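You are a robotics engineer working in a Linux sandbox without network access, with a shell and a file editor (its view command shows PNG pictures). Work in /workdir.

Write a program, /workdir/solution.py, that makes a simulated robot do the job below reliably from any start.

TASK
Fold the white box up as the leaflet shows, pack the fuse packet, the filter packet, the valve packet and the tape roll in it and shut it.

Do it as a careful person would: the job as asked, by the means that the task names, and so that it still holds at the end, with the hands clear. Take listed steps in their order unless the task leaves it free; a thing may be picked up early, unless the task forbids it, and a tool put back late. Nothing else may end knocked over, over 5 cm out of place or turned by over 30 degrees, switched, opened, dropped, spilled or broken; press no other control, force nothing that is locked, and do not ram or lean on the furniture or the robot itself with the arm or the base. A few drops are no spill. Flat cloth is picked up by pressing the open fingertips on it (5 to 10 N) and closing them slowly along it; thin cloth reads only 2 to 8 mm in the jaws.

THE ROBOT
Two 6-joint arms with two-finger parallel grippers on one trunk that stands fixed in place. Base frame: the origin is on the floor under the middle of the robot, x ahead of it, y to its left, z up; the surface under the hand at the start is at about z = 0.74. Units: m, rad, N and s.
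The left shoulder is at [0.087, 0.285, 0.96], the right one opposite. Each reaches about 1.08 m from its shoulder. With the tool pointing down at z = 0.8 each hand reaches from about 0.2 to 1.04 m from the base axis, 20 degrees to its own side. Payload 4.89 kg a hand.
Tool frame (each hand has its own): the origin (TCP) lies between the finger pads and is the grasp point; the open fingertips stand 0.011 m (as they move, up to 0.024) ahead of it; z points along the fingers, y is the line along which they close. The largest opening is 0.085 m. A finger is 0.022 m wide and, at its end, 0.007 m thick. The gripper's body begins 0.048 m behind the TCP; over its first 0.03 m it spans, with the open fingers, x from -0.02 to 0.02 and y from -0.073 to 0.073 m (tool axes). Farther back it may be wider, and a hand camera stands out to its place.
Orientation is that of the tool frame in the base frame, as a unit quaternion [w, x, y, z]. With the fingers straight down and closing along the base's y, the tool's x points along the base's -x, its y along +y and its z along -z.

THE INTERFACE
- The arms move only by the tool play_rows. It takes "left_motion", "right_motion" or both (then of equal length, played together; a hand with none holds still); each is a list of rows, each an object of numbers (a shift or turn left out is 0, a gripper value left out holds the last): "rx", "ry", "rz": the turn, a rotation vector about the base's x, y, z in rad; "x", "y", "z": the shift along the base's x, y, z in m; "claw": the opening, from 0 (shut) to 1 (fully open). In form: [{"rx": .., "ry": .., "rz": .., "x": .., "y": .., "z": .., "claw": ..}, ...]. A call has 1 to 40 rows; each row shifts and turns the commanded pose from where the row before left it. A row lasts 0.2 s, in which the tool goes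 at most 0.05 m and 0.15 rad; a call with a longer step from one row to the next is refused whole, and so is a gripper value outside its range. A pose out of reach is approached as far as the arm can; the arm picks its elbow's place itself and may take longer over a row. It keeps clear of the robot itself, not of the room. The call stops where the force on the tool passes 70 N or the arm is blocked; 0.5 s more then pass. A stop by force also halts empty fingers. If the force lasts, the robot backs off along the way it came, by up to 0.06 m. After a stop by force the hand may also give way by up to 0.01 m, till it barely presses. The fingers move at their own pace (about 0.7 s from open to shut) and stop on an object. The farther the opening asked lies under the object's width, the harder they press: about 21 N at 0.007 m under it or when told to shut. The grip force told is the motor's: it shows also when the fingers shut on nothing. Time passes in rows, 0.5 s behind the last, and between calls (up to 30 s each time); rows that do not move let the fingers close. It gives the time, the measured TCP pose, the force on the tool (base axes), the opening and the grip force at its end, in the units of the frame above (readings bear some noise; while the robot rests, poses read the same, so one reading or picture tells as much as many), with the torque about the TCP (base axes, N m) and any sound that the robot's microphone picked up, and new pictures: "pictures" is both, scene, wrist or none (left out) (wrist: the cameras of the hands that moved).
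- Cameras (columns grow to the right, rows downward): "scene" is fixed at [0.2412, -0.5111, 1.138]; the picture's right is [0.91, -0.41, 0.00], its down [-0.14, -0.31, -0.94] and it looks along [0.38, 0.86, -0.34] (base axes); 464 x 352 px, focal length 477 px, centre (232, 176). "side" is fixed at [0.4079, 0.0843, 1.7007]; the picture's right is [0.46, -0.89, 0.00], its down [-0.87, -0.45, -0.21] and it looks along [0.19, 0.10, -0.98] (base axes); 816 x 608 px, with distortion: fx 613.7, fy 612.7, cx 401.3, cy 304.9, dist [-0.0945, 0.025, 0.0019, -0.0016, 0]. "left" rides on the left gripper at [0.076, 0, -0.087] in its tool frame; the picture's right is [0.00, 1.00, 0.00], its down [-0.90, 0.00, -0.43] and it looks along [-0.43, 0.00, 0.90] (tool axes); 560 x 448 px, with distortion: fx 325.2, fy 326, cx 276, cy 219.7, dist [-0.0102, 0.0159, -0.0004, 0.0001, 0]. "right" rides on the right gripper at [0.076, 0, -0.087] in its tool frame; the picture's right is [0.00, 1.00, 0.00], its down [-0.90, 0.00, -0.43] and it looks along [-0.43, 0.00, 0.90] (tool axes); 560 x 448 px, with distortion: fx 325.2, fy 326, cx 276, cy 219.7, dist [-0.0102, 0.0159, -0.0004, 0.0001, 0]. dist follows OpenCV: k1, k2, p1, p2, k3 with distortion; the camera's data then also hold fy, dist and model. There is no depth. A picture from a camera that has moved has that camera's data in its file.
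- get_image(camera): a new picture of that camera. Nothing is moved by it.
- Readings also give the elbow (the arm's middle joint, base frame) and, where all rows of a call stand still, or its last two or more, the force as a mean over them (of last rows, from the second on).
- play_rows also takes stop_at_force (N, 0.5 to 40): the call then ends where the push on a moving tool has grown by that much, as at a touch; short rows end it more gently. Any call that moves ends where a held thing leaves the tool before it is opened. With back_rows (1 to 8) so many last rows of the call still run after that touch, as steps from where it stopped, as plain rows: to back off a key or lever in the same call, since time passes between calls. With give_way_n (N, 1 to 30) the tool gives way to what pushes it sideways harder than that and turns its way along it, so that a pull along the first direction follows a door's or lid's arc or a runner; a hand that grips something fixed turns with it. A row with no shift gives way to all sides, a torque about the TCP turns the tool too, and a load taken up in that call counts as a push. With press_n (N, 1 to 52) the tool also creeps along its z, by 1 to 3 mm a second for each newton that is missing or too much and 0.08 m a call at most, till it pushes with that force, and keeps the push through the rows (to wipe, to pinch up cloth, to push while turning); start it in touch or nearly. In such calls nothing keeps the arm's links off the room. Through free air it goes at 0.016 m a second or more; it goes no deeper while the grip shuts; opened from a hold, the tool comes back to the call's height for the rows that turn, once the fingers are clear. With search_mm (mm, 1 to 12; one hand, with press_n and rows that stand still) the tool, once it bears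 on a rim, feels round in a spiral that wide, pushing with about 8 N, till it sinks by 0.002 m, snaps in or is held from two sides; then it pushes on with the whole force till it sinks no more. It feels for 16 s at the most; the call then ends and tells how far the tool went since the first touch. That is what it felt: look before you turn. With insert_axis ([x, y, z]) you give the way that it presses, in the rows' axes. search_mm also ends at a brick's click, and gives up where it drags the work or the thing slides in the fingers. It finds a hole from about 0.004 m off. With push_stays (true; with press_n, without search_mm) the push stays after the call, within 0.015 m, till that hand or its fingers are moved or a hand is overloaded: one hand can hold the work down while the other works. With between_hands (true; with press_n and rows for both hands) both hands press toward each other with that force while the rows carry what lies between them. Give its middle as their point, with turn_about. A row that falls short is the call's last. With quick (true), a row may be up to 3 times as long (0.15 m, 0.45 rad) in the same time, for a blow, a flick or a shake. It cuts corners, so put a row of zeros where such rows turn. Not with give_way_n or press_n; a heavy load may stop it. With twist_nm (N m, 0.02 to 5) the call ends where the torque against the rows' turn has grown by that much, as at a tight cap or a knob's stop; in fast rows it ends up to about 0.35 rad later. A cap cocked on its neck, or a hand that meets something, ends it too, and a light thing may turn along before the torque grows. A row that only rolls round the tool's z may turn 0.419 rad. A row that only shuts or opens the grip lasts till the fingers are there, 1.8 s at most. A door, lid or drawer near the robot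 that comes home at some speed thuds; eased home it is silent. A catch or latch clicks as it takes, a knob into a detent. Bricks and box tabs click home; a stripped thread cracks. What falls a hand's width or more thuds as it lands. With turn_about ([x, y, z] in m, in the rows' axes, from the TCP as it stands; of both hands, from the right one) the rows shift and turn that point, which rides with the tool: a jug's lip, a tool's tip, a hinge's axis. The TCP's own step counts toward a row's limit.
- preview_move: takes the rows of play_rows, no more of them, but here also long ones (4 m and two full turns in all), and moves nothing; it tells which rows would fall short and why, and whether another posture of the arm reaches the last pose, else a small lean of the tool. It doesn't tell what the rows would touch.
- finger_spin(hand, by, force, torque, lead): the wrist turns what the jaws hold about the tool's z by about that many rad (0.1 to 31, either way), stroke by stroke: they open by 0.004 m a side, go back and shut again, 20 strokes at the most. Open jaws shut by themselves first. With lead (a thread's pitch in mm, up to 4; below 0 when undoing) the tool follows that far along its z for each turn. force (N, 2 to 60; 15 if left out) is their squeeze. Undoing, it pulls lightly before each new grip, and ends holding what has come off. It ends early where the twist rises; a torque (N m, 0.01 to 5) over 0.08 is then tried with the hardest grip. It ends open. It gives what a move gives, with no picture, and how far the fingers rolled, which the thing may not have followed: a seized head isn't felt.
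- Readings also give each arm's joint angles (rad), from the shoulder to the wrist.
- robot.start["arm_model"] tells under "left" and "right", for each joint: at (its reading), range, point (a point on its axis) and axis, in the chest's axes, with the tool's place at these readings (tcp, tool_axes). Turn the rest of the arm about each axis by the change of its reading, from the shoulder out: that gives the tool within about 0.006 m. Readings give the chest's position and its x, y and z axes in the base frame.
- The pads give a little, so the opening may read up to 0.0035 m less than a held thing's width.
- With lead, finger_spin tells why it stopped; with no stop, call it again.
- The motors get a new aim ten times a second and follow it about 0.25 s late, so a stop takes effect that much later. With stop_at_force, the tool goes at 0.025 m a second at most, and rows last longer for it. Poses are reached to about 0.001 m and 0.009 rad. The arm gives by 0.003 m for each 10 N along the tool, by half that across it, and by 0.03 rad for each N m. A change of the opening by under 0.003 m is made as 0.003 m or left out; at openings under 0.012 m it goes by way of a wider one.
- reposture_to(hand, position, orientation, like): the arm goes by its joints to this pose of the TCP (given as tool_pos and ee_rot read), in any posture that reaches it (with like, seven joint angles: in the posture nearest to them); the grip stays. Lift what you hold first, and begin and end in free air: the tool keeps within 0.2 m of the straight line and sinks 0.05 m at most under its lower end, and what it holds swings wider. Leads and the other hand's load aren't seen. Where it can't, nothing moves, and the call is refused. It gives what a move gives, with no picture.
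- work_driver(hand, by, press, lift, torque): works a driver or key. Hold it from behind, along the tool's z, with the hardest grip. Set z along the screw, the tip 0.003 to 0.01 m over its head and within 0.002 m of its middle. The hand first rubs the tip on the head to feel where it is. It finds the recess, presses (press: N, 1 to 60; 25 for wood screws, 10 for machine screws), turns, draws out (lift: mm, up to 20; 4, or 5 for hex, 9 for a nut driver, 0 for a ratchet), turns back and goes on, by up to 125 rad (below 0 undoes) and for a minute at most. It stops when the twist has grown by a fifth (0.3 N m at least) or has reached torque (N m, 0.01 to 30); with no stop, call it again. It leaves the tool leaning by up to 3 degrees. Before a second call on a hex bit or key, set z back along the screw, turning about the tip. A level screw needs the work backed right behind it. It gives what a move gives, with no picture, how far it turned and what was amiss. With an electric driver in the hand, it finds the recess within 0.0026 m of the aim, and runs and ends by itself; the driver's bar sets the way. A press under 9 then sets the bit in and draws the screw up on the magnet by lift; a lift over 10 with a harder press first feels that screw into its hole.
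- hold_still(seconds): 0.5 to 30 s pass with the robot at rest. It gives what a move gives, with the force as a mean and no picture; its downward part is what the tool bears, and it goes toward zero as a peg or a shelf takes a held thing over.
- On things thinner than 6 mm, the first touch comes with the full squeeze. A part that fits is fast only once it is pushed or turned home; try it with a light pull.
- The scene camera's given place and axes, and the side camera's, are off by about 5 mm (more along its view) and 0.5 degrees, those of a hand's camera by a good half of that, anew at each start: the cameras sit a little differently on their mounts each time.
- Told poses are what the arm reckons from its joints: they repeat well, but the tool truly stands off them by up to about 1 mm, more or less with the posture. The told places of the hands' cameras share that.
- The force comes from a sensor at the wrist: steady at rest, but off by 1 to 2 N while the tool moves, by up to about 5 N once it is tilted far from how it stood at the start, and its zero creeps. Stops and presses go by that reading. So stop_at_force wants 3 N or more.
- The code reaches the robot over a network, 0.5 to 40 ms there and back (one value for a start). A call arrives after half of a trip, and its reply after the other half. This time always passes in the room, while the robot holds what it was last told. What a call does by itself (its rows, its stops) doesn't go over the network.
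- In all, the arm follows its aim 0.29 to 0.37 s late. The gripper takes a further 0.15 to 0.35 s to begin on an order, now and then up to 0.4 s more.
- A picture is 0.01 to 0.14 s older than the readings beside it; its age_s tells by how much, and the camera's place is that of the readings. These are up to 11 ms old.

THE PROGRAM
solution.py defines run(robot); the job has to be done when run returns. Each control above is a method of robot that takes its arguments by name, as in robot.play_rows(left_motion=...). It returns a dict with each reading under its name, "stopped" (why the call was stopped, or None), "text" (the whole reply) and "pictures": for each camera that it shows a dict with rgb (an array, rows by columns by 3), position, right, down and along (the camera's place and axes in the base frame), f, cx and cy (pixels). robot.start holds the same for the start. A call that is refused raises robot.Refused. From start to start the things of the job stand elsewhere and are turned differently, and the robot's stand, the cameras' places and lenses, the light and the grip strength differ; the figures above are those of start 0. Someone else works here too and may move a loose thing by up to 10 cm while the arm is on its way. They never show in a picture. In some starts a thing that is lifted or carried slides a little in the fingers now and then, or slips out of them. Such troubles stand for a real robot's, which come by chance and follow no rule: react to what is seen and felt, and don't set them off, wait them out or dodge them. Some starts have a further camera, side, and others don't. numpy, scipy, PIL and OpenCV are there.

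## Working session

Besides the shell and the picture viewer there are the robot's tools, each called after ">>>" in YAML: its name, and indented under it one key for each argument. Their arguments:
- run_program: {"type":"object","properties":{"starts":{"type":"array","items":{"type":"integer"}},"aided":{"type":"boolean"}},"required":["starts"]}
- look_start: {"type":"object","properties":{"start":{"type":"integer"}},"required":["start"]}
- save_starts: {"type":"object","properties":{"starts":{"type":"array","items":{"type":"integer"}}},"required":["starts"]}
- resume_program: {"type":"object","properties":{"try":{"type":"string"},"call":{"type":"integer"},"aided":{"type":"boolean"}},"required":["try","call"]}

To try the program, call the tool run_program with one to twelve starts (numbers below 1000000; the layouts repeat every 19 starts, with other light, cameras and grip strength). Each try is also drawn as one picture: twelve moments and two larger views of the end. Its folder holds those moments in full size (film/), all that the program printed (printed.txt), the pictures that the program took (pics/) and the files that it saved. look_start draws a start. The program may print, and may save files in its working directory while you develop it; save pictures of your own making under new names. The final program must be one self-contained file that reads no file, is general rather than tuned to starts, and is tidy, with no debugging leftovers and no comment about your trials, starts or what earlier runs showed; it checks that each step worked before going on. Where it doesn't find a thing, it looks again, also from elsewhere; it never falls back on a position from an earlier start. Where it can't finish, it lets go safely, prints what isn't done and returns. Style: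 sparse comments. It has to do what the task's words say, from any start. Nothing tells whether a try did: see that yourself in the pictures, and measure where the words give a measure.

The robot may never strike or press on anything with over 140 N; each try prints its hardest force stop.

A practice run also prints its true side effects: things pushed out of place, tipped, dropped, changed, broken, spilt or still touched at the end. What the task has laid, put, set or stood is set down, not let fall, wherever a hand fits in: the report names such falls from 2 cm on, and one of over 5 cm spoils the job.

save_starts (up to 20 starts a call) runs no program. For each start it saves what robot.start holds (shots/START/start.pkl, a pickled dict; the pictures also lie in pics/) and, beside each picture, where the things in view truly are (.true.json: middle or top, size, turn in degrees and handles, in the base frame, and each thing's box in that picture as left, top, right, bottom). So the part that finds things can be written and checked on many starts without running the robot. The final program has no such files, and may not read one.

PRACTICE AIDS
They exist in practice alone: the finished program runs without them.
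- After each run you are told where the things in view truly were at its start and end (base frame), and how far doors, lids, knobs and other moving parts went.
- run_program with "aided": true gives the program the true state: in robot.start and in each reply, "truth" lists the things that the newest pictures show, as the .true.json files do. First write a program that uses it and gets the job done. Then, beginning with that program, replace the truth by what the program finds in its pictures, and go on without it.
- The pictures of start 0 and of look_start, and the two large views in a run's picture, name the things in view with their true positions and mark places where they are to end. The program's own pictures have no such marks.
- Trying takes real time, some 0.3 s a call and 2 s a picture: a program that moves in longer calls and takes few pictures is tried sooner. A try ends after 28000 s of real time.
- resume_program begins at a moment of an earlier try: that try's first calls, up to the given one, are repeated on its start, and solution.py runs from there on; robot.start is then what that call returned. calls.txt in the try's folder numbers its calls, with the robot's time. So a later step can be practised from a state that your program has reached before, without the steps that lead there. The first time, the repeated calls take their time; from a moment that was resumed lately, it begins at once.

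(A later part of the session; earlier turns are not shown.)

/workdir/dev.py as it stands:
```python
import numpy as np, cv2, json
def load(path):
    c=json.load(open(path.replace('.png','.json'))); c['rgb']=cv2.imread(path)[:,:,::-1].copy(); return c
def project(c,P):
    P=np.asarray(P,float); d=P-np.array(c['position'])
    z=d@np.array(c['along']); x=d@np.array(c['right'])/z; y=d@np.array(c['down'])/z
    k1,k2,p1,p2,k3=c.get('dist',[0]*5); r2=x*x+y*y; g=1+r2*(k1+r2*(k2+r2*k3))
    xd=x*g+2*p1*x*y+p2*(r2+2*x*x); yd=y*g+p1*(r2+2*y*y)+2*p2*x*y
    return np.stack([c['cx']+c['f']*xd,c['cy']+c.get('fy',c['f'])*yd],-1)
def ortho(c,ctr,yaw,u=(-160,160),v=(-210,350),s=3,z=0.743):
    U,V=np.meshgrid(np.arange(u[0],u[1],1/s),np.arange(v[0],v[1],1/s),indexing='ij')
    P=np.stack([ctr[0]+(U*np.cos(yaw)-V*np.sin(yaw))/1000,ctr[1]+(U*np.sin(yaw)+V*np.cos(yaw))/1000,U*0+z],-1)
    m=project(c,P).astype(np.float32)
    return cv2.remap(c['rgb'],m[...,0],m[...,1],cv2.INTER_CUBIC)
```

```bash
cd /workdir && cat xlib.py && cat mk.sh pr.sh vt.py mont.py
```

```text
import numpy as np, cv2, json, time
from scipy.spatial.transform import Rotation as Rot
np.set_printoptions(precision=1,suppress=True,linewidth=200)
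H=('left','right')
def qR(q): return Rot.from_quat([q[1],q[2],q[3],q[0]])
DOWN=Rot.from_matrix(np.diag([-1.,1,-1]))
def rx(a): return Rot.from_euler('x',a,degrees=True)
def ry(a): return Rot.from_euler('y',a,degrees=True)
def rz(a): return Rot.from_euler('z',a,degrees=True)
TIP=0.024
class Bot:
    def __init__(s,robot):
        s.r=robot; s.last=robot.start
        if 'left_tool_pos' not in s.last: s.last=robot.hold_still(seconds=0.5)
        s.p={};s.R={}
        for h in H: s.sync(h)
        s.c=np.array([0,0,0.74]); s.B=rz(0)
    def sync(s,h):
        s.p[h]=np.array(s.last[h+'_tool_pos']); s.R[h]=qR(s.last[h+'_ee_rot'])
    def W(s,q): return s.c+s.B.apply(np.array(q,float)/1000)
    def L(s,p): return s.B.inv().apply(np.array(p)-s.c)*1000
    def pose(s,q,R,off=(0,0,TIP)):
        Rw=s.B*R*DOWN
        return s.W(q)-Rw.apply(off),Rw
    def play(s,paths,claw={},step=0.04,rot=0.14,**kw):
        n=max(len(v) for v in paths.values())
        rows={h:[] for h in paths}
        for i in range(n):
            seg={}
            for h,v in paths.items():
                p,R=v[min(i,len(v)-1)]
                seg[h]=(p-s.p[h],(R*s.R[h].inv()).as_rotvec()); s.p[h]=np.array(p); s.R[h]=R
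            k=int(max(max(1,np.ceil(np.linalg.norm(d)/step),np.ceil(np.linalg.norm(r)/rot)) for d,r in seg.values()))
            for h,(d,r) in seg.items():
                row=dict(zip(['x','y','z','rx','ry','rz'],[float(v) for v in list(d/k)+list(r/k)]))
                if h in claw: row['claw']=claw[h]
                rows[h]+=[row]*k
        n=len(next(iter(rows.values())))
        for i in range(0,n,40):
            s.last=s.r.play_rows(**{h+'_motion':v[i:i+40] for h,v in rows.items()},**kw)
            extra=[l for l in s.last['text'].split('\n') if not l.startswith(('left_','right_','clock','chest','left joints','right joints','stops so far'))]
            if extra: print('   >>',' | '.join(extra)[:400])
            if s.last['stopped'] or 'out of reach' in s.last['text']:
                for h in paths: s.sync(h)
                break
        return s.last
    def go(s,h,q,R,claw=None,off=(0,0,TIP),**kw):
        return s.play({h:[s.pose(q,R,off)]},{} if claw is None else {h:claw},**kw)
    def tip(s,h,off=(0,0,TIP)):
        return s.L(np.array(s.last[h+'_tool_pos'])+qR(s.last[h+'_ee_rot']).apply(off))
    def F(s,h): return s.B.inv().apply(s.last[h+'_contact_force'])
    def say(s,t=''):
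        print(f"{t:10s} t={s.last['clock']}",*[f"{h[0].upper()} tip{s.tip(h)} F{s.F(h)} o{s.last[h+'_opening']*1000:.1f}" for h in H])
    def truth(s,cams=('side',),show=True):
        th={}
        for c in cams:
            for t in s.r.get_image(camera=c)['truth']: th[t['name']]=t
        s.th=th
        if show:
            b=th.get('white box')
            print('   box',b and (s.L(b['centre']),b['yaw'],b['tilt']),{k.replace('white box ',''):t['now'] for k,t in th.items() if 'now' in t and abs(t['now'])>0.4})
        return th
    def setbox(s,th=None):
        th=th or {t['name']:t for t in s.r.start['truth']}
        b=th['white box']; s.c=np.array([b['centre'][0],b['centre'][1],0.74]); a=b['yaw']
        s.B=rz(a)
def cs(a): return np.cos(np.radians(a)),np.sin(np.radians(a))
Z=np.array([0,0,1.])
class Fold:
    """hinge point h, outward direction d (flat), length L; finger side face pushes"""
    def __init__(s,h,d,L,yaw):
        s.h=np.array([h[0],h[1],1.5]); s.d=np.array([d[0],d[1],0.]); s.L=L; s.R0=rz(yaw)
    def pt(s,th,r,t=-1.5):
        c,n=cs(th); return s.h+s.d*(r*c-t*n)+Z*(r*n+t*c)
    def R(s,tilt): return Rot.from_rotvec(np.cross(Z,s.d)*np.radians(tilt))*s.R0
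    def tipfrom(s,corner,tilt,w=11):
        c,n=cs(tilt); return corner+w*(s.d*c-Z*n)
    def edge(s,th,push,dz=0):
        return s.tipfrom(s.pt(th,s.L)-s.d*push+Z*dz,0),s.R(0)
    def face(s,th,r,tilt,w=11):
        c,n=cs(tilt)
        if th<90-tilt: corner=s.pt(th,s.L)-(s.L-r)*(s.d*n+Z*c)
        else: corner=s.pt(th,r,-1.5-max(0,2*w*cs(th-(180-tilt))[1]))
        return s.tipfrom(corner,tilt,w),s.R(tilt)
def both(b,folds,f,args,**kw):
    return b.play({h:[b.pose(*getattr(F,f)(*a)) for a in args] for h,F in folds.items()},**kw)
def lean(d,a): return Rot.from_rotvec(np.cross(Z,np.array([d[0],d[1],0.]))*np.radians(a))
def clear(b,hs=H,z=130):
    b.play({h:[(b.p[h]+[0,0,max(0,0.74+z/1000+TIP-b.p[h][2])],b.R[h])] for h in hs})
def hold_pose(q,d,tilt,yaw,z):
    R=lean(d,tilt)*rz(yaw)
    low=min((R*DOWN).apply([[x,y,0] for x in(-11,11) for y in(-7.5,7.5)])[:,2])
    return np.array([q[0],q[1],z-low]),R

def give(R,F):
    z=(R*DOWN).apply(Z); F=np.array(F,float); a=z*(z@F); return 0.3*a+0.55*(F-a)
def hold(b,h,q,d,tilt,yaw,F=(0,0,30)):
    b.go(h,*hold_pose(q,d,tilt,yaw,7)); f0=b.F(h)
    p,R=hold_pose(q,d,tilt,yaw,3)
    b.go(h,p-[0,0,2],R,step=0.004)
    p=p-give(R,F); b.go(h,p,R,step=0.004)
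    p=p-give(R,F-(b.F(h)-f0)); b.go(h,p,R,step=0.004); b.say('hold')
def arc(F,th,N,c):
    # N: radial force wanted, c: mm per N sideways
    co,si=cs(th)
    return F.tipfrom(F.pt(th,F.L)-F.d*N*co*c-Z*N*si*0.3,0),F.R(0)
def lift(b,fs,N=28,top=65,c=0.5):
    def mv(f,args,**kw): b.play({h:[b.pose(*f(F,*a)) for a in args] for h,F in fs.items()},**kw)
    mv(Fold.edge,[(0,-8,8)]); mv(Fold.edge,[(0,-8,-0.7)],step=0.003)
    mv(Fold.edge,[(0,N*c,-0.7)],step=0.004); b.say('in')
    mv(arc,[(t,N*k,c) for t,k in [(6,1),(12,1),(20,1),(30,.9),(40,.8),(50,.7),(top,.6)]],step=0.004); b.say('top'); b.truth()
    mv(arc,[(t,N*k,c) for t,k in [(50,.5),(35,.4),(24,.3)]],step=0.006); mv(Fold.edge,[(24,-10)]); b.truth()
def over(b,h,F,top,tilt=25,r=35,th0=24,back=55):
    b.play({h:[b.pose(F.face(th0,r,tilt)[0]+F.d*10,F.R(tilt))]})
    b.play({h:[b.pose(*F.face(t,r+max(0,t-125)*.3,tilt)) for t in np.linspace(th0,top,10)]},step=0.006); b.say('over'); b.truth()
    b.play({h:[b.pose(*F.face(t,r+max(0,t-125)*.3,tilt)) for t in np.linspace(top,back,5)]},step=0.012); b.truth()
SEC=np.array([[x,y,0] for x in(-11,11) for y in(-7.5,7.5)]+[[x,y,0] for x in(-8,8) for y in(-12.5,12.5)])
def earpose(su,sv,side,phi,r=36,s=20,up=0):
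    c,n=cs(side); a=np.array([su*c,0,n]); ns=np.array([-su*n,0,c]); e=np.array([0,sv,0.])
    c,n=cs(phi); d=c*e+n*ns; out=n*e-c*ns
    R=lean((su,0),90-side)
    sup=max((R*DOWN).apply(SEC)@-out)
    return np.array([su*91.5,sv*78.3,1.5])+a*(s+up)+d*r+out*(1.5+sup),R
def ear(b,h,su,sv,side,top=172):
    b.go(h,*earpose(su,sv,side,-20,up=55))
    b.go(h,*earpose(su,sv,side,-20))
    b.play({h:[b.pose(*earpose(su,sv,side,p)) for p in np.linspace(-10,top,14)]},step=0.012); b.say('ear'); b.truth()
    b.play({h:[b.pose(*earpose(su,sv,side,p)) for p in np.linspace(top,60,6)]+[b.pose(*earpose(su,sv,side,60,up=55))]},step=0.02); b.truth()
def rehold(b,h,dz=0):
    pass
def show(b,*names):
    th=b.truth(show=False); bx=th.get('white box')
    print('   box',bx and (b.L(bx['centre']),bx['yaw'],bx['tilt']),{k.replace('white box ',''):t['now'] for k,t in th.items() if 'now' in t and any(n in k for n in names)})
def resync(b,hs,dz=30):
    b.play({h:[(b.p[h]+[0,0,dz/1000],b.R[h])] for h in hs}); b.last=b.r.hold_still(seconds=0.5)
    for h in hs: b.sync(h)
def tipz(w): return (24-(57-np.sqrt(57**2-(w/2-5)**2))*0.93)/1000
def jaw(b,v,z,al,w,u=0):
    # pose with the outer (-v) finger's inner tip edge at (v,z), tool leaning out by al
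    return b.pose((u,v,z),lean((0,-1),al),off=(0,-w/2000,tipz(w)))
def jawpath(b,h,pts,**kw):
    rows=[]
    for v,z,al,w,n in pts:
        p,R=jaw(b,v,z,al,w); d=(p-b.p[h])/n; r=(R*b.R[h].inv()).as_rotvec()/n
        w0=getattr(b,'w',w)
        for i in range(n): rows.append(dict(zip(['x','y','z','rx','ry','rz','claw'],[float(x) for x in [*d,*r,(w0+(w-w0)*(i+1)/n)/85]])))
        b.p[h]=p;b.R[h]=R;b.w=w
    b.last=b.r.play_rows(**{h+'_motion':rows},**kw)
    extra=[l for l in b.last['text'].split('\n') if not l.startswith(('left_','right_','clock','chest','left joints','right joints','stops so far'))]
    if extra: print('   >>',' | '.join(extra)[:400])
def jawpath(b,h,pts,**kw):
    for v,z,al,w,n in pts:
        for k in range(3):
            p,R=jaw(b,v,z,al,w); d=(p-b.p[h])/n; r=(R*b.R[h].inv()).as_rotvec()/n
            w0=b.w; rows=[]
            for i in range(n): rows.append(dict(zip(['x','y','z','rx','ry','rz','claw'],[float(x) for x in [*d,*r,(w0+(w-w0)*(i+1)/n)/85]])))
            b.p[h]=p;b.R[h]=R;b.w=w
            b.last=b.r.play_rows(**{h+'_motion':rows},**kw)
            if not b.last['stopped']: break
            print('   >>',b.last['stopped']); b.sync(h); b.w=b.last[h+'_opening']*1000
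def onwall(th,r=34):
    c,n=cs(th); return -81.5-r*c-1.5*n,1.5+r*n-1.5*c
def wrap(t0,t2,ra,rb=35):
    A=np.array(onwall(t0,ra)); c,n=cs(t0); h2=np.array([-81.5-55*c,1.5+55*n]); c,n=cs(180-t0-t2)
    B=h2+rb*np.array([c,n])+1.5*np.array([-n,c]); d=B-A
    return A[0],A[1],np.degrees(np.arctan2(d[1],d[0])),np.hypot(*d)
def over2(b,h,F,top,tilt=25,r=35,th0=24,back=70,names=(),dwell=0):
    rr=lambda t:r+np.clip(t-125,0,25)*.25
    b.play({h:[b.pose(F.face(th0,r,tilt)[0]+F.d*10,F.R(tilt))]})
    b.play({h:[b.pose(*F.face(t,rr(t),tilt)) for t in np.linspace(th0,top,12)]},step=0.006)
    if dwell: b.last=b.r.hold_still(seconds=dwell)
    b.say('over'); show(b,*names)
    b.play({h:[b.pose(*F.face(t,rr(t),tilt)) for t in np.linspace(top,back,5)]},step=0.012); show(b,*names)
def ear2(b,h,su,sv,side,top=172,s=20,start=-35,dwell=0,names=('side','ear')):
    b.go(h,*earpose(su,sv,side,start,s=s,up=55))
    b.go(h,*earpose(su,sv,side,start,s=s))
    b.play({h:[b.pose(*earpose(su,sv,side,p,s=s)) for p in np.linspace(start+10,top,14)]},step=0.012)
    if dwell: b.last=b.r.hold_still(seconds=dwell)
    b.say('ear'); show(b,*names)
    b.play({h:[b.pose(*earpose(su,sv,side,p,s=s)) for p in np.linspace(top,50,6)]+[b.pose(*earpose(su,sv,side,50,s=s,up=55))]},step=0.02); show(b,*names)
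def pin(th,al,g=14):
    c,n=cs(th); h2=np.array([0,-81.5-55*c,1.5+55*n]); c,n=cs(al)
    return h2+g*np.array([0,-n,c]),lean((0,-1),al)

def symfold(b,fs,top,dwell=6,names=(),N=28,c=0.5):
    def mv(f,args,**kw): b.play({h:[b.pose(*f(F,*a)) for a in args] for h,F in fs.items()},**kw)
    mv(Fold.edge,[(0,-8,8)]); mv(Fold.edge,[(0,-8,-0.7)],step=0.003)
    mv(Fold.edge,[(0,N*c,-0.7)],step=0.004); b.say('in')
    mv(arc,[(t,N*k,c) for t,k in [(6,1),(12,1),(20,1),(30,.9),(40,.8),(50,.7),(60,.6)]],step=0.004); b.say('60'); show(b,*names)
    mv(Fold.edge,[(70,3,-7),(80,2.5,-10),(90,2.5,-13)],step=0.004); b.say('90'); show(b,*names)
    L=next(iter(fs.values())).L
    def pz(t): return (t,L-13+np.clip(t-120,0,30)*.1,np.clip((t-90)/3,0,20))
    mv(Fold.face,[pz(t) for t in np.linspace(100,top,10)],step=0.003); b.say('top'); show(b,*names)
    b.last=b.r.hold_still(seconds=dwell); b.say('dwell'); show(b,*names)
    mv(Fold.face,[pz(t) for t in np.linspace(top,90,5)],step=0.01)
    mv(Fold.edge,[(90,-12,-10),(45,-12,-5)]); show(b,*names)
def lidpose(b0,b1,r,tilt=25):
    c,n=cs(b0); F=Fold((0,81.5+48.1*c),(0,1),153,-90); F.h[2]=1.5+48.1*n
    return F.face(b0+b1,r,tilt)
def flappin(th,al,z=12):
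    c,n=cs(th); return np.array([0,81.5+201.1*c-z*n,1.5+201.1*n+z*c]),lean((0,-1),al)
def wingpose(su,b0,b1,w,r=112,rw=22,tilt=12,push=0):
    c,n=cs(b0); hg=np.array([0,81.5+48.1*c,1.5+48.1*n]); c,n=cs(b0+b1); a=np.array([0,c,n]); d=np.array([0,-n,c]); e=np.array([su,0,0.])
    c,n=cs(w); P=hg+a*r+e*(87+rw*c+1.5*n-push)+d*(rw*n-1.5*c)
    R=lean((su,0),tilt)*rz(-179 if su>0 else 0)
    return P-(lean((su,0),tilt)).apply([-11*su,-7.5,0]),R
def vpose(b0,b1,r,tilt,w=75):
    c,n=cs(b0); F=Fold((0,81.5+48.1*c),(0,1),153,0); F.h[2]=1.5+48.1*n
    th=b0+b1; c,n=cs(tilt); y=np.array([0,c,-n])
    if th<90-tilt: P=F.pt(th,153)-(153-r)*np.array([0,n,c])
    else: P=F.pt(th,r,-1.5-max(0,7.5*cs(th-(180-tilt))[1]))
    return P+y*(7.5+w/2),lean((0,1),tilt)
def stamp(b1,rc,N=0,fa=0):
    c,n=cs(90+b1); P=np.array([0,81.5,49.6])+rc*np.array([0,c,n])+1.5*np.array([0,n,-c]); R=lean((0,1),90-b1)*rz(-90)
    c,n=cs(fa); return P-give(R,(0,N*n,N*c)),R
def flappt(b1,f,d,tilt=30):
    c,n=cs(90+b1); P=np.array([0,81.5+153*c,49.6+153*n]); c,n=cs(90+b1+f); P=P+d*np.array([0,c,n])+1.5*np.array([0,n,-c])
    c,n=cs(tilt); return P-11*np.array([0,c,n]),lean((0,-1),tilt)*rz(90)
#!/bin/bash
cat xlib.py "$@" > solution.py
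#!/bin/bash
d=$(ls -d runs/* | tail -1); [ -n "$2" ] && d=$(ls -d runs/$2*)
sed "s/'left lid wing'/lw/;s/'right lid wing'/rw/;s/array//;s/  */ /g" $d/printed.txt | head -${1:-30}; tail -3 $d/calls.txt
import glob,json,time,sys
exec(open('src/p0_head.py').read()+open('src/p1_see.py').read()+open('src/p2_things.py').read())
np.set_printoptions(precision=2,suppress=True,linewidth=200)
DOWN=Rotation.from_matrix(np.diag([-1.,1,-1]))
def loadview(path,mount=None):
    c=json.load(open(path.replace('.png','.json'))); c['rgb']=cv2.imread(path)[:,:,::-1].copy()
    A=np.array([c[k] for k in('right','down','along')]); T=np.array([[0,1,0],[-.902,0,-.431],[-.431,0,.902]])
    R=Rotation.from_matrix(A.T@T); p=1000*np.array(c['position'])-R.apply([76,0,-87])
    v=View('left' if 'left' in path else 'right',c,(p,R),np.zeros(6) if mount is None else mount); v.bgr=cv2.imread(path); v.path=path
    return v
def draw(c,v,sc=1):
    im=(255*(np.clip(np.exp(v.colour[...,::-1])-4,0,255)/255)**.7).astype(np.uint8); im[v.clear==0]//=2
    im=cv2.resize(im,None,fx=sc,fy=sc,interpolation=cv2.INTER_CUBIC)
    o,f,p,n=c.edges(v)
    if len(p):
        k=v.contrast(p,n,2)
        for q,g in zip(p,k): cv2.circle(im,tuple(np.round((q+.5)*sc-.5).astype(int)),1,(0,255,0) if g>.4 else (0,0,255),-1)
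    return im
def sheet(ims,cols,name='v/m.jpg'):
    ims=list(ims)
    while len(ims)%cols: ims.append(ims[0]*0)
    cv2.imwrite(name,np.vstack([np.hstack(ims[i:i+cols]) for i in range(0,len(ims),cols)]),[1,92])
import cv2,glob,sys,numpy as np
# mont.py rundir pattern cols scale [start end]
d,pat,cols,sc=sys.argv[1],sys.argv[2],int(sys.argv[3]),float(sys.argv[4])
d=glob.glob(f'runs/{int(d):03d}_*')[0]
f=sorted([x for x in glob.glob(d+'/pics/*.png') if any(p in x.split('/')[-1] for p in pat.split(',')) and '/000_' not in x],key=lambda x:int(x.split('/')[-1].split('_')[0]))
if len(sys.argv)>5: f=eval('f['+sys.argv[5]+']')
ims=[]
for x in f:
    im=cv2.imread(x); im=cv2.resize(im,(int(560*sc),int(448*sc)),interpolation=cv2.INTER_AREA if sc<1 else cv2.INTER_CUBIC)
    im=(255*(im/255.)**0.7).astype(np.uint8)
    cv2.putText(im,x.split('/')[-1][:-4],(5,20),0,0.6,(0,255,255),2); ims.append(im)
while len(ims)%cols: ims.append(ims[0]*0)
cv2.imwrite('v/m.jpg',np.vstack([np.hstack(ims[i:i+cols]) for i in range(0,len(ims),cols)]),[1,90])
print(len(f))
```

```bash
cd /workdir && for f in e3.py e4.py e5.py e11.py e13.py e15.py; do echo "=== $f"; cat $f; done
```

```text
=== e3.py
def run(robot):
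    b=Bot(robot); b.setbox(b.truth(show=False)); b.B=rz(5.4)
    resync(b,['left'],40); clear(b,z=90)
    b.play({'right':[b.pose(*hold_pose((0,-45),(0,-1),30,0,90))],'left':[b.pose(*earpose(1,1,85,-50,up=70))]})
    hold(b,'right',(0,-45),(0,-1),30,0,F=(0,0,20))
    ear2(b,'left',1,1,85,top=150,s=8,start=-50,names=('side','back ear'))
    clear(b,['left'],z=90)
    ear2(b,'left',-1,1,85,top=150,s=8,start=-50,names=('side','back ear'))
    clear(b,z=90)
    I=Fold((0,-133),(0,-1),48.5,90)
    b.play({'left':[b.pose(*hold_pose((0,-10),(0,1),25,0,90))],'right':[b.pose(*I.edge(0,-8,90))]})
    hold(b,'left',(0,-10),(0,1),25,0,F=(0,5,48))
    lift(b,{'right':I},N=20,top=70,c=0.6)
    clear(b,['left'],z=20)
    hold(b,'left',(0,25),(0,1),35,0,F=(0,0,30))
    I=Fold((0,-136.4),(0,-1),45,90); h='right'
    over2(b,h,I,165,r=33,back=55,names=('wall',))
    clear(b,[h],z=80)
    p,R=pin(0,8,70); b.go(h,p,R,claw=0.45)
    b.go(h,*pin(0,8),step=0.02); b.go(h,*pin(0,8),claw=0); b.say('pinch')
    b.play({h:[b.pose(*pin(*x)) for x in [(10,2),(20,-3),(30,-8),(40,-12),(50,-16),(60,-20)]]},step=0.004); b.say(); show(b,'wall')
    b.play({h:[b.pose(*pin(*x)) for x in [(45,-17),(25,-12)]]},step=0.006); b.go(h,*pin(25,-12),claw=1); b.say(); show(b,'wall')
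    b.go(h,*pin(25,-12,40))
    b.play({h:[jaw(b,-150,40,20,85),jaw(b,-135,20,45,85),jaw(b,-122,8,45,85)]},step=0.02)
    b.play({h:[jaw(b,*x,55,85) for x in [(-115,10),(-111,17),onwall(45,36),onwall(66,36),onwall(82,36)]]},step=0.004); b.say(); show(b,'wall','front ear','side')
    b.w=85
    for pt in [(*onwall(82,36),55,48,8),(*wrap(82,85,35,31),5),(*wrap(82,105,34,31),6),(*wrap(82,130,32,31),6),(*wrap(85,150,28,31),6),(-84,24,0,14,5),(-82.5,20,0,0,5)]:
        print(np.array(pt)); jawpath(b,h,[pt]); b.say(); show(b,'wall','front ear','side')
        if b.F(h)[2]>45: break
    robot.get_image(camera='right')
=== e4.py
def run(robot):
    b=Bot(robot); h='right'
    b.c=np.array([0.520,0.153,0.74]); b.B=rz(5.4); b.p[h],b.R[h]=b.pose((0,-78,4),rz(0))
    b.go(h,(0,-78,12),rz(0),step=0.004)
    R=lean((1,0),40)
    b.go('left',(60,-77,75),R); b.say()
    for z in (58,55,52,49,46,42):
        r=b.go('left',(60,-77,z),R,step=0.002); b.say(z and str(z)); show(b,'wall')
        if b.F('left')[2]>45: break
    b.go('left',(60,-77,90),R); show(b,'wall')
    b.go(h,(0,-77.7,14),rz(0),claw=40/85); show(b,'wall'); b.go('left',(60,50,120),R)
    robot.get_image(camera='right')
=== e5.py
def run(robot):
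    b=Bot(robot); b.setbox(b.truth(show=False)); b.B=rz(5.3)
    b.go('left',(60,200,200),rz(0))
    b.go('right',(0,-78,14),rz(0),claw=0); b.say()
    b.c=np.array([0.47,-0.08,0.74]); b.B=rz(0)
    b.go('right',(0,-78,14),rz(0),step=0.015); b.go('right',(0,-78,14),rz(0),claw=0.4); b.truth()
    b.go('right',(0,-77.7,90),rz(0)); b.go('right',(0,-77.7,90),rz(0),claw=0)
    b.setbox(b.truth(show=False))
    b.play({'right':[b.pose(*hold_pose((0,-20),(0,-1),25,0,90))],'left':[b.pose(*earpose(1,1,90,45,up=70))]})
    hold(b,'right',(0,-20),(0,-1),25,0,F=(0,0,15))
    ear2(b,'left',1,1,90,top=160,s=12,start=45,dwell=5,names=('back ear',))
    clear(b,['left'],z=90)
    ear2(b,'left',-1,1,90,top=160,s=12,start=45,dwell=5,names=('back ear',))
    clear(b,z=110)
    S={'left':Fold((87,217),(1,0),40,0),'right':Fold((-87,217),(-1,0),40,0)}
    b.play({h:[b.pose(*F.edge(0,-8,110))] for h,F in S.items()})
    symfold(b,S,178,names=('wing',))
    clear(b,z=90)
    I=Fold((0,282.6),(0,1),39.4,-90)
    b.play({'right':[b.pose(*hold_pose((0,175),(0,-1),25,0,90))],'left':[b.pose(*I.edge(0,-8,90))]})
    hold(b,'right',(0,175),(0,-1),25,0,F=(0,-5,48))
    lift(b,{'left':I},N=20,top=70,c=0.6)
    over2(b,'left',I,178,r=26,names=('flap','lid'),dwell=5)
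    clear(b,z=90); b.truth(); robot.get_image(camera='left')
=== e11.py
def run(robot):
    b=Bot(robot); b.c=np.array([0.468,-0.082,0.74]); b.B=rz(0); h='left'
    N=('back wall','lid','back ear')
    b.go(h,(0,330,140),rz(-45),claw=0)
    p,R=lidpose(7,-1,145); b.go(h,p+[0,15,60],R); b.go(h,p+[0,8,0],R)
    b.play({h:[b.pose(*lidpose(*x)) for x in [(8,0,145),(15,8,140),(22,14,135),(35,20,130),(52,24,125),(66,24,90),(80,22,45),(90,18,20),(93,16,18)]]},step=0.015); b.say(); show(b,*N)
    b.last=robot.hold_still(seconds=4)
    b.play({h:[b.pose(*lidpose(*x)) for x in [(75,16,40),(60,14,80),(40,6,120)]]},step=0.015)
    p,R=lidpose(40,6,120); b.go(h,p+[0,30,0],R); show(b,*N)
    resync(b,['right'],30); b.go('right',(0,-60,130),lean((0,-1),10)*rz(45)); b.go('right',(0,-260,160),rz(0))
    b.go(h,(0,300,200),rz(0)); th=b.truth(show=False); th.update(b.truth(cams=('scene',),show=False))
    pos={'fuse packet':(0.692,0.445,167,35),'filter packet':(0.735,0.221,-12,40),'valve packet':(0.734,0.082,-7,36),'tape roll':(0.668,-0.051,0,44)}
    slots={'fuse packet':(-33,36),'filter packet':(33,34),'valve packet':(-33,-24),'tape roll':(33,-26)}
    for n,(x,y,a,w) in pos.items():
        a=(a+90)%180-90; q=b.L((x,y,0.74))
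        b.go(h,(q[0],q[1],120),rz(a),claw=(w+22)/85); b.go(h,(q[0],q[1],3),rz(a),step=0.025); f0=b.F(h)
        b.go(h,(q[0],q[1],3),rz(a),claw=0); b.say(n)
        b.go(h,(q[0],q[1],215),rz(a)); b.last=robot.hold_still(seconds=0.5); print('weight',(b.F(h)-f0)*10)
        s=slots[n]; b.go(h,(s[0],s[1]-10,215),rz(90)); b.go(h,(*s,40),rz(90)); b.go(h,(*s,6.5),rz(90),step=0.015); b.say()
        b.go(h,(*s,6.5),rz(90),claw=(w+8)/85); b.go(h,(s[0],s[1]-10,215),rz(90))
    show(b,*N); robot.get_image(camera='left')
=== e13.py
def run(robot):
    b=Bot(robot); b.c=np.array([0.468,-0.082,0.74]); b.B=rz(0); h='left'
    clear(b,z=90)
    I=Fold((0,282.6),(0,1),39.4,-90)
    b.play({'right':[b.pose(*hold_pose((0,175),(0,-1),25,0,90))],'left':[b.pose(*I.edge(0,-8,90))]})
    hold(b,'right',(0,175),(0,-1),25,0,F=(0,-5,48))
    lift(b,{'left':I},N=20,top=70,c=0.6)
    b.play({h:[b.pose(I.face(24,28,25)[0]+I.d*10,I.R(25))]})
    b.play({h:[b.pose(*I.face(t,r,k)) for t,r,k in [(24,28,25),(50,28,25),(70,28,25),(90,28,25),(108,28,25)]]},step=0.006)
    b.say('flap'); show(b,'flap')
    b.play({h:[b.pose(*I.face(t,r,k)) for t,r,k in [(80,28,25),(50,28,25),(20,28,25)]]},step=0.012); show(b,'flap')
    resync(b,['right'],20); clear(b,z=90)
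    N=('back wall','lid')
    b.setbox(b.truth(show=False))
    def fp(th,f,z=12):
        c,n=cs(th); c2,n2=cs(th+f); return np.array([0,81.5+201.1*c+z*c2,1.5+201.1*n+z*n2]),lean((0,-1),th+f-90)
    b.play({'right':[b.pose(*hold_pose((0,15),(0,-1),20,90,100))],'left':[b.pose(*fp(0,62,70))]},claw={'left':0.4})
    hold(b,'right',(0,15),(0,-1),20,90,F=(0,0,20))
    b.go(h,*fp(0,62,20),step=0.02); b.go(h,*fp(0,62,20),claw=0); b.say('pinch'); show(b,*N)
    b.play({h:[b.pose(*fp(t,f,20)) for t,f in [(10,62),(20,62),(30,62),(45,62),(58,62)]]},step=0.012); show(b,*N)
    b.play({h:[b.pose(*fp(t,f,20)) for t,f in [(40,62),(22,62)]]},step=0.015)
    b.go(h,*fp(22,62,20),claw=0.5); b.go(h,*fp(22,62,70)); b.say('let'); show(b,*N)
    b.go(h,(0,330,150),rz(-45),claw=0)
    p,R=lidpose(11,5,140); b.go(h,p+[0,50,60],R); b.go(h,p+[0,45,0],R)
    b.play({h:[b.pose(*lidpose(*x)) for x in [(12,5,135),(22,14,135),(35,20,130),(52,24,125),(66,24,90),(80,22,45),(90,18,20),(93,16,18)]]},step=0.015); b.say(); show(b,*N)
    b.last=robot.hold_still(seconds=4)
    b.play({h:[b.pose(*lidpose(*x)) for x in [(75,16,40),(60,14,80),(40,6,120)]]},step=0.015)
    p,R=lidpose(40,6,120); b.go(h,p+[0,60,0],R); show(b,*N)
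    resync(b,['right'],30); b.go('right',(0,-30,80),lean((0,-1),25)*rz(90)); show(b,*N)
=== e15.py
def run(robot):
    b=Bot(robot); b.c=np.array([0.468,-0.085,0.74]); b.B=rz(0); h='left'
    N=('back wall','lid flap','lid')
    def sh(): 
        th=b.truth(cams=('side',),show=False); bx=th.get('white box')
        print('   box',bx and (b.L(bx['centre']),bx['yaw'],bx['tilt']),{k[10:]:t['now'] for k,t in th.items() if k[10:] in N})
    p,R=hold_pose((0,-79+11*.74),(0,-1),42,90,51)
    b.go('right',p+[0,0,20],R); b.go('right',p+[0,0,4],R); b.go('right',p-[0,0,10],R,step=0.003); b.say('hold')
    b.play({h:[b.pose(*lidpose(*x)) for x in [(42,7,130),(65,12,130),(85,18,115),(90,30,90),(90,45,70),(90,54,55,34)]]},step=0.015); b.say()
    b.play({h:[b.pose(*stamp(*x)) for x in [(55,35,5,35),(55,18,8,25),(55,7,14,18),(55,7,42,14)]]},step=0.005); b.say(); sh()
    b.go('right',p+[0,0,3],R,step=0.004); b.go('right',(0,-140,70),lean((0,-1),30)*rz(90))
    b.go(h,*stamp(68,7,42,8),step=0.005,rot=0.05); b.say('68'); sh()
    p,R=flappt(68,50,20); b.go('right',(0,-140,p[2]+10),R); b.go('right',p+[0,-6,8],R,step=0.02)
    for x in [(68,50,20),(68,70,20),(68,90,20),(69,106,20),(73,108,20),(77,107,20),(80,104,20)]:
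        b.play({'right':[b.pose(*flappt(*x))],h:[b.pose(*stamp(x[0],7,42,6))]},step=0.004); b.say(str(x)); sh()
    robot.get_image(camera='right')
    b.go('right',flappt(80,104,20)[0]+[0,-25,5],R,step=0.006); b.say('off'); sh()
    b.go('right',(0,-95,105),R); b.go('right',(0,-50,100),R); sh()
    b.play({'right':[b.pose((0,-50,z),R) for z in (80,62)],h:[b.pose(*stamp(x,7,42,4)) for x in (82,88)]},step=0.004); b.say(); sh()
    b.go('right',(0,-50,53),R,step=0.003); b.say(); sh()
    b.last=robot.hold_still(seconds=5)
    b.go(h,*stamp(90,6,-20,0),step=0.004); sh()
    b.go('right',(0,-50,70),R,step=0.003); b.say(); sh()
    b.play({h:[b.pose((0,150,150),rz(-90))],'right':[b.pose((0,-200,150),rz(0))]}); sh()
    b.last=robot.hold_still(seconds=30); sh(); robot.get_image(camera='scene')
```

```bash
cd /workdir && ls runs/044_start9 runs/044_start9/pics && cat e17.py && cat t5.py && python3 mont.py 44 left,right 4 0.6 && cat shots/9/pics/000_side.true.json | head -c 2500
```

```text
runs/044_start9:
calls.txt
film
film.png
pics
printed.txt
solution.py

runs/044_start9/pics:
000_left.json
000_left.png
000_right.json
000_right.png
000_scene.json
000_scene.png
000_side.json
000_side.png
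002_left.json
002_left.png
002_right.json
002_right.png
003_left.json
003_left.png
003_right.json
003_right.png
015_side.json
015_side.png
017_left.json
017_left.png
017_right.json
017_right.png
018_left.json
018_left.png
018_right.json
018_right.png
020_left.json
020_left.png
020_right.json
020_right.png
022_side.json
022_side.png
def run(robot):
    b=Bot(robot); P=lambda *a:np.array(a,float)
    b.play({h:[(P(*b.p[h][:2],1.08),DOWN)] for h in H})
    b.play({'left':[(P(.46,.30,1.08),DOWN)],'right':[(P(.46,-.08,1.08),DOWN)]},pictures='wrist')
    b.play({'left':[(P(.36,.25,1.08),ry(22)*DOWN)],'right':[(P(.36,-.15,1.08),ry(22)*DOWN)]},pictures='wrist')
    b.setbox(); c0=b.c.copy(); a0=b.B.as_euler('xyz',degrees=True)[2]
    Q={'left':(0,200),'right':(0,-50)}
    b.play({h:[b.pose((*Q[h],200),rz(-a0))] for h in H},claw={h:0 for h in H})
    b.play({h:[b.pose((*Q[h],8),rz(-a0))] for h in H})
    for z in (3,2,1,0,-1):
        b.play({h:[b.pose((*Q[h],z),rz(-a0))] for h in H},step=0.002); b.say(str(z))
    c1=P(max(.39,c0[0]-.05),.02,.74); path={h:[] for h in H}
    for t in np.linspace(0,1,9)[1:]:
        b.c=c0+(c1-c0)*t; b.B=rz(a0*(1-t))
        for h in H: path[h].append(b.pose((*Q[h],-1),rz(-a0)))
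    b.play(path,step=0.01); b.say('dragged'); b.truth()
    b.play({h:[b.pose((*Q[h],20),rz(-a0))] for h in H})
    for yl,yr,z in ((0,0,200),(-90,90,200),(90,-90,230)):
        b.play({'left':[b.pose((0,230,z),rz(yl))],'right':[b.pose((0,-100,z),rz(yr))]},claw={h:1 for h in H},pictures='wrist')
    b.truth()
from vt import *
ims=[]
for s in (9,15,17):
    f=sorted(x for x in glob.glob(f'runs/044_start{s}/pics/*.png') if ('left' in x or 'right' in x) and '/000_' not in x)
    vs=[loadview(x) for x in f]; m={h:np.zeros(6) for h in HANDS}
    th={t['name']:t for g in glob.glob(f'shots/{s}/pics/*.true.json') for t in json.load(open(g))['things']}
    c=refine(locate(Carton().but({'x':500,'y':100}),vs[:4],np.arange(-45,46,3)),vs[:4],mounts=m); c2=locate(c,vs[4:],np.arange(-30,31,3)); m={h:np.zeros(6) for h in HANDS}; [v.mount(m[v.hand]) for v in vs]; refine(c2,vs[4:],mounts=m)
    for v in vs: v.mount(m[v.hand])
    W={h:white_of(c,[v for v in vs[:4] if v.hand==h]) for h in HANDS}; e=table_edge(c,vs[:4]); print(s,np.array([c[k] for k in('x','y','yaw')]),m,'edge',e)
    for n in GOODS:
        out=[]
        for v in vs[:8]:
            for o in blobs(n,v,W[v.hand]):
                sp=v.on_plane(o,10)[:,:2]
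                if not 25<np.ptp(sp,axis=0).max()<120 or sp[:,0].mean()<e-20: continue
                ms,t=fit_thing(n,[(v,o)]); d=t.place-1000*np.array(th[n]['centre'][:2])
                out.append(f"{ms:.1f}:{d[0]:.0f},{d[1]:.0f},{fold_angle(t.yaw-th[n]['yaw']):.0f}{'' if t.flat else 'UP'}")
                if v is vs[4] or v is vs[6]:
                    im=v.bgr.copy(); im=cv2.resize(im,None,fx=2,fy=2); cv2.polylines(im,[(o*2+1).astype(np.int32)],True,(255,0,255),1); x,y=(o.mean(0)*2).astype(int)
                    ims.append(cv2.getRectSubPix(im,(200,200),(int(x),int(y))))
        print('  ',n,*out)
sheet(ims,7)
10
{"time_s": 0.0, "things": [{"name": "white box", "centre": [0.398, 0.204, 0.741], "size": [0.183, 0.163, 0.003], "yaw": -34.0, "tilt": 0, "foot_top_z": [0.74, 0.743], "box": [318, 301, 430, 407]}, {"name": "fuse packet", "centre": [0.681, 0.279, 0.748], "size": [0.055, 0.035, 0.017], "yaw": -76.0, "tilt": 0, "foot_top_z": [0.74, 0.757], "box": [415, 211, 446, 238]}, {"name": "white box inside", "top": [0.399, 0.205, 0.743], "size": [0.156, 0.126], "yaw": -34.0}, {"name": "filter packet", "centre": [0.669, 0.49, 0.749], "size": [0.06, 0.04, 0.018], "yaw": 125.0, "tilt": 0, "foot_top_z": [0.74, 0.758], "box": [333, 161, 363, 182]}, {"name": "valve packet", "centre": [0.683, 0.389, 0.749], "size": [0.05, 0.036, 0.018], "yaw": -176.0, "tilt": 0, "foot_top_z": [0.74, 0.758], "box": [376, 179, 402, 208]}, {"name": "tape roll", "centre": [0.644, 0.166, 0.748], "size": [0.044, 0.044, 0.017], "yaw": 123.0, "tilt": 0, "foot_top_z": [0.74, 0.757], "box": [451, 259, 474, 282]}, {"name": "white box right front ear", "centre": [0.434, 0.05, 0.741], "handles": [[0.418, 0.034, 0.741]], "moves": "turns", "axis": [-0.83, 0.56, 0.0], "pivot": [0.451, 0.074, 0.741], "now":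 -0.0, "shut_open": [90.0, 0.0], "box": [431, 370, 458, 400]}, {"name": "white box right side", "centre": [0.494, 0.139, 0.741], "moves": "turns", "axis": [-0.56, -0.83, 0.0], "pivot": [0.474, 0.153, 0.741], "now": 0.0, "shut_open": [90.0, 0.0], "box": [405, 295, 452, 377]}, {"name": "white box front wall", "centre": [0.339, 0.116, 0.741], "moves": "turns", "axis": [-0.83, 0.56, 0.0], "pivot": [0.353, 0.136, 0.741], "now": -0.0, "shut_open": [90.0, 0.0], "box": [342, 379, 435, 431]}, {"name": "white box wall top", "centre": [0.324, 0.093, 0.741], "moves": "turns", "axis": [-0.83, 0.56, 0.0], "pivot": [0.326, 0.096, 0.741], "now": -0.0, "shut_open": [90.0, 0.0], "box": [350, 405, 429, 433]}, {"name": "white box inner wall", "centre": [0.309, 0.071, 0.741], "handles": [[0.3, 0.058, 0.741]], "moves": "turns", "axis": [-0.83, 0.56, 0.0], "pivot": [0.322, 0.09, 0.741], "now": 0.0, "shut_open": [90.0, 0.0], "box": [351, 408, 443, 456]}, {"name": "white box right back ear", "centre": [0.552, 0.227, 0.741], "handles": [[0.56, 0.246, 0.741]], "moves": "turns", "axis": [0.83, -0.56, 0.0], "pivot": [0.538, 0.204, 0.741], "now": 0.0, "shut_open": [90.0, 0.0], "box": [398, 273, 426, 302]}, {"name": "white box left lid wing", "centre": [0.427, 0.436, 0.741], "handles": [[0.421, 0.453, 0.741]], "moves": "turns", "axis": [0
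```

View /workdir/v/m.jpg

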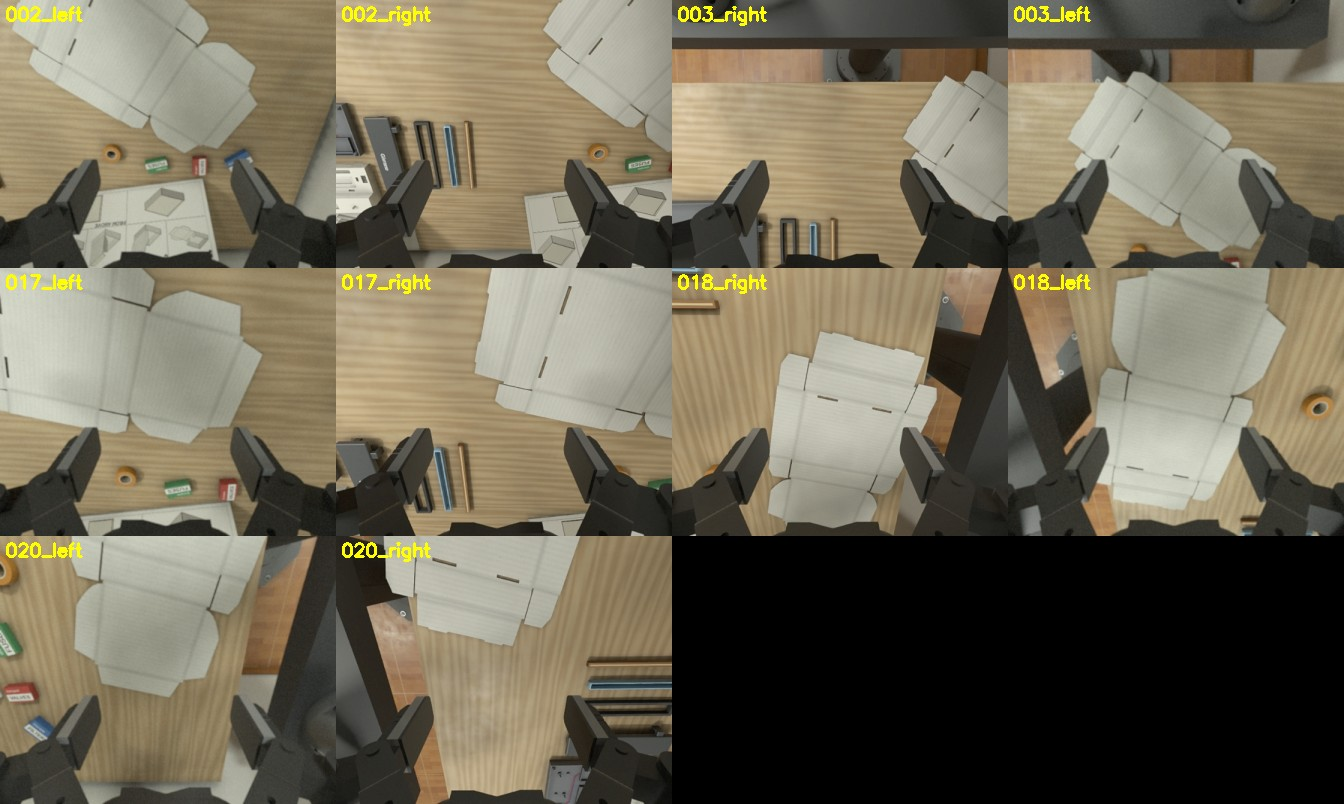

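```bash
cd /workdir && cat top.py | head -40; python3 - <<'E'
import json,glob
for s in range(19):
    th={t['name']:t for g in glob.glob(f'shots/{s}/pics/*.true.json') for t in json.load(open(g))['things']}
    f=lambda n:(lambda t:'%4d,%4d,%4d'%(t['centre'][0]*1000,t['centre'][1]*1000,t['yaw']))(th[n]) if n in th else '      -       '
    print('%2d'%s,*[f(n)+' |' for n in ('white box','fuse packet','filter packet','valve packet','tape roll')],[ (k,[round(v*1000) for v in t.get('centre',t.get('top'))[:2]]) for k,t in th.items() if not k.startswith('white box') and 'packet' not in k and 'tape' not in k][:3])
E
```

```text
import pickle,numpy as np,cv2,json,sys
from dev import *
ims=[]
for s in eval(sys.argv[1]):
    st=pickle.load(open(f'shots/{s}/start.pkl','rb'))
    X,Y=np.meshgrid(np.arange(1.0,0.1,-0.0028),np.arange(0.8,-0.7,-0.0028),indexing='ij')
    P=np.stack([X,Y,X*0+0.74],-1); out=np.zeros(X.shape+(3,),np.uint8)
    for n in ('scene','left','right','side'):
        if n not in st['pictures']: continue
        c=st['pictures'][n]; m=project(c,P).astype(np.float32); d=P-np.array(c['position']); z=d@np.array(c['along'])
        h,w=c['rgb'].shape[:2]; r=np.hypot(d@np.array(c['right']),d@np.array(c['down']))/z
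        ok=(m[...,0]>0)&(m[...,0]<w-1)&(m[...,1]>0)&(m[...,1]<h-1)&(z>0)&(r<1.2)
        out[ok]=cv2.remap(c['rgb'],m[...,0],m[...,1],cv2.INTER_LINEAR)[ok]
    out=(255*(out/255.)**0.7).astype(np.uint8)[:,:,::-1].copy()
    for x in (0.2,0.4,0.6,0.8): cv2.line(out,(0,int((1-x)/.0028)),(600,int((1-x)/.0028)),(0,255,255),1) if 0 else [cv2.circle(out,(int((0.8-y)/.0028),int((1-x)/.0028)),2,(0,255,255) if y else (0,0,255),-1) for y in (-.6,-.4,-.2,0,.2,.4,.6)]
    cv2.putText(out,str(s),(5,20),0,0.7,(0,255,255),2); ims.append(out)
while len(ims)%3: ims.append(ims[0]*0)
cv2.imwrite('v/m.jpg',np.vstack([np.hstack(ims[i:i+3]) for i in range(0,len(ims),3)]),[1,88])
 0  522, 152,   6 |  692, 445, 167 |  735, 221, -12 |  734,  82,  -7 |  668, -51,-104 | []
 1  448,  11,  36 |  614, 260,   2 |  671,  97, 142 |  737, 244,-162 |  703, -78,  64 | [('heater bar', [708, -260]), ('drip tray', [708, -305]), ('oblong gasket', [708, -365])]
 2  413, 128,  32 |  537, 309, -94 |  600, 208,  98 |  681,  55, 112 |  670, -68, -32 | [('heater bar', [658, -260]), ('drip tray', [658, -305]), ('oblong gasket', [658, -365])]
 3  480,  42, -33 |  628, 405,-148 |  658, 211,-173 |  727, 181, -84 |  728,  42, 120 | []
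 4  652,  -4, -31 |  827,  84,  60 |  637, 329, -10 |  829, -42,  56 |  788, 168,  56 | []
 5  392,  95, -25 |  682, 346, -97 |  572, -84, -21 |  621, 132,-173 |  589,   5, 108 | [('heater bar', [608, -260]), ('drip tray', [608, -305]), ('oblong gasket', [608, -365])]
 6  524, -29, -23 |  586, 353,  39 |  681, 156, 141 |  717,  50,-140 |  759, -66,  35 | [('heater bar', [708, -260]), ('drip tray', [708, -305]), ('box leaflet', [874, 206])]
 7  414, 131,  14 |  631, 253,  87 |  588, 351,-116 |  623, 124, -61 |  585,-110,  32 | [('heater bar', [608, -260])]
 8  449,  -1, -28 |  665, 106, -42 |  673, 198, -87 |  651, 321,-158 |  630, -86, 123 | [('heater bar', [708, -260]), ('drip tray', [708, -305]), ('oblong gasket', [708, -365])]
 9  398, 204, -34 |  681, 279, -76 |  669, 490, 125 |  683, 389,-176 |  644, 166, 123 | []
10  500,  81, -32 |  736, 429,  60 |  699, 126, -60 |  651, 301, 128 |  722,  46,-158 | [('heater bar', [708, -210])]
11  609,  20,   1 |  706, 408, 111 |  801, 136,-169 |  747, -86, 115 |  820, -71,  18 | [('heater bar', [808, -260])]
12  405, 164, -20 |  678, 267,  -9 |  636, 176,-105 |  605,  15,-141 |  620, -70,  53 | [('heater bar', [658, -210]), ('drip tray', [658, -255]), ('oblong gasket', [658, -315])]
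13  491,  -1,   3 |  680, 265, 163 |  684, 393, -49 |  695, 132,  81 |  729,  34, 121 | []
14  401, 110,   1 |  582, 367,  32 |  608, 212,  19 |  627, 138,  66 |  601,  48,  57 | []
15  334, 198, -15 |  626, 466,  73 |  577, 285,  83 |  570, 132, 140 |  519,  56,-116 | [('box leaflet', [784, 171]), ('heater bar', [608, -160])]
16  417, 121,  14 |  604, 380, 118 |  653, 228, 114 |  667,  79, -65 |  586, -57,-131 | [('box leaflet', [837, 169])]
17  410,  55, -17 |  651, 225, 108 |  616, 136, -94 |  609, 409, 175 |  630,   5,  67 | [('heater bar', [658, -210]), ('drip tray', [658, -255]), ('oblong gasket', [658, -315])]
18  434,  -2,  23 |  696, 258,-150 |  558, 216,  79 |  643, 127, -60 |  726, 164,   1 | [('heater bar', [658, -260])]
```

```bash
cd /workdir && python3 top.py "[2,3,4,6,11,15]"
```

```text
(no output)
```

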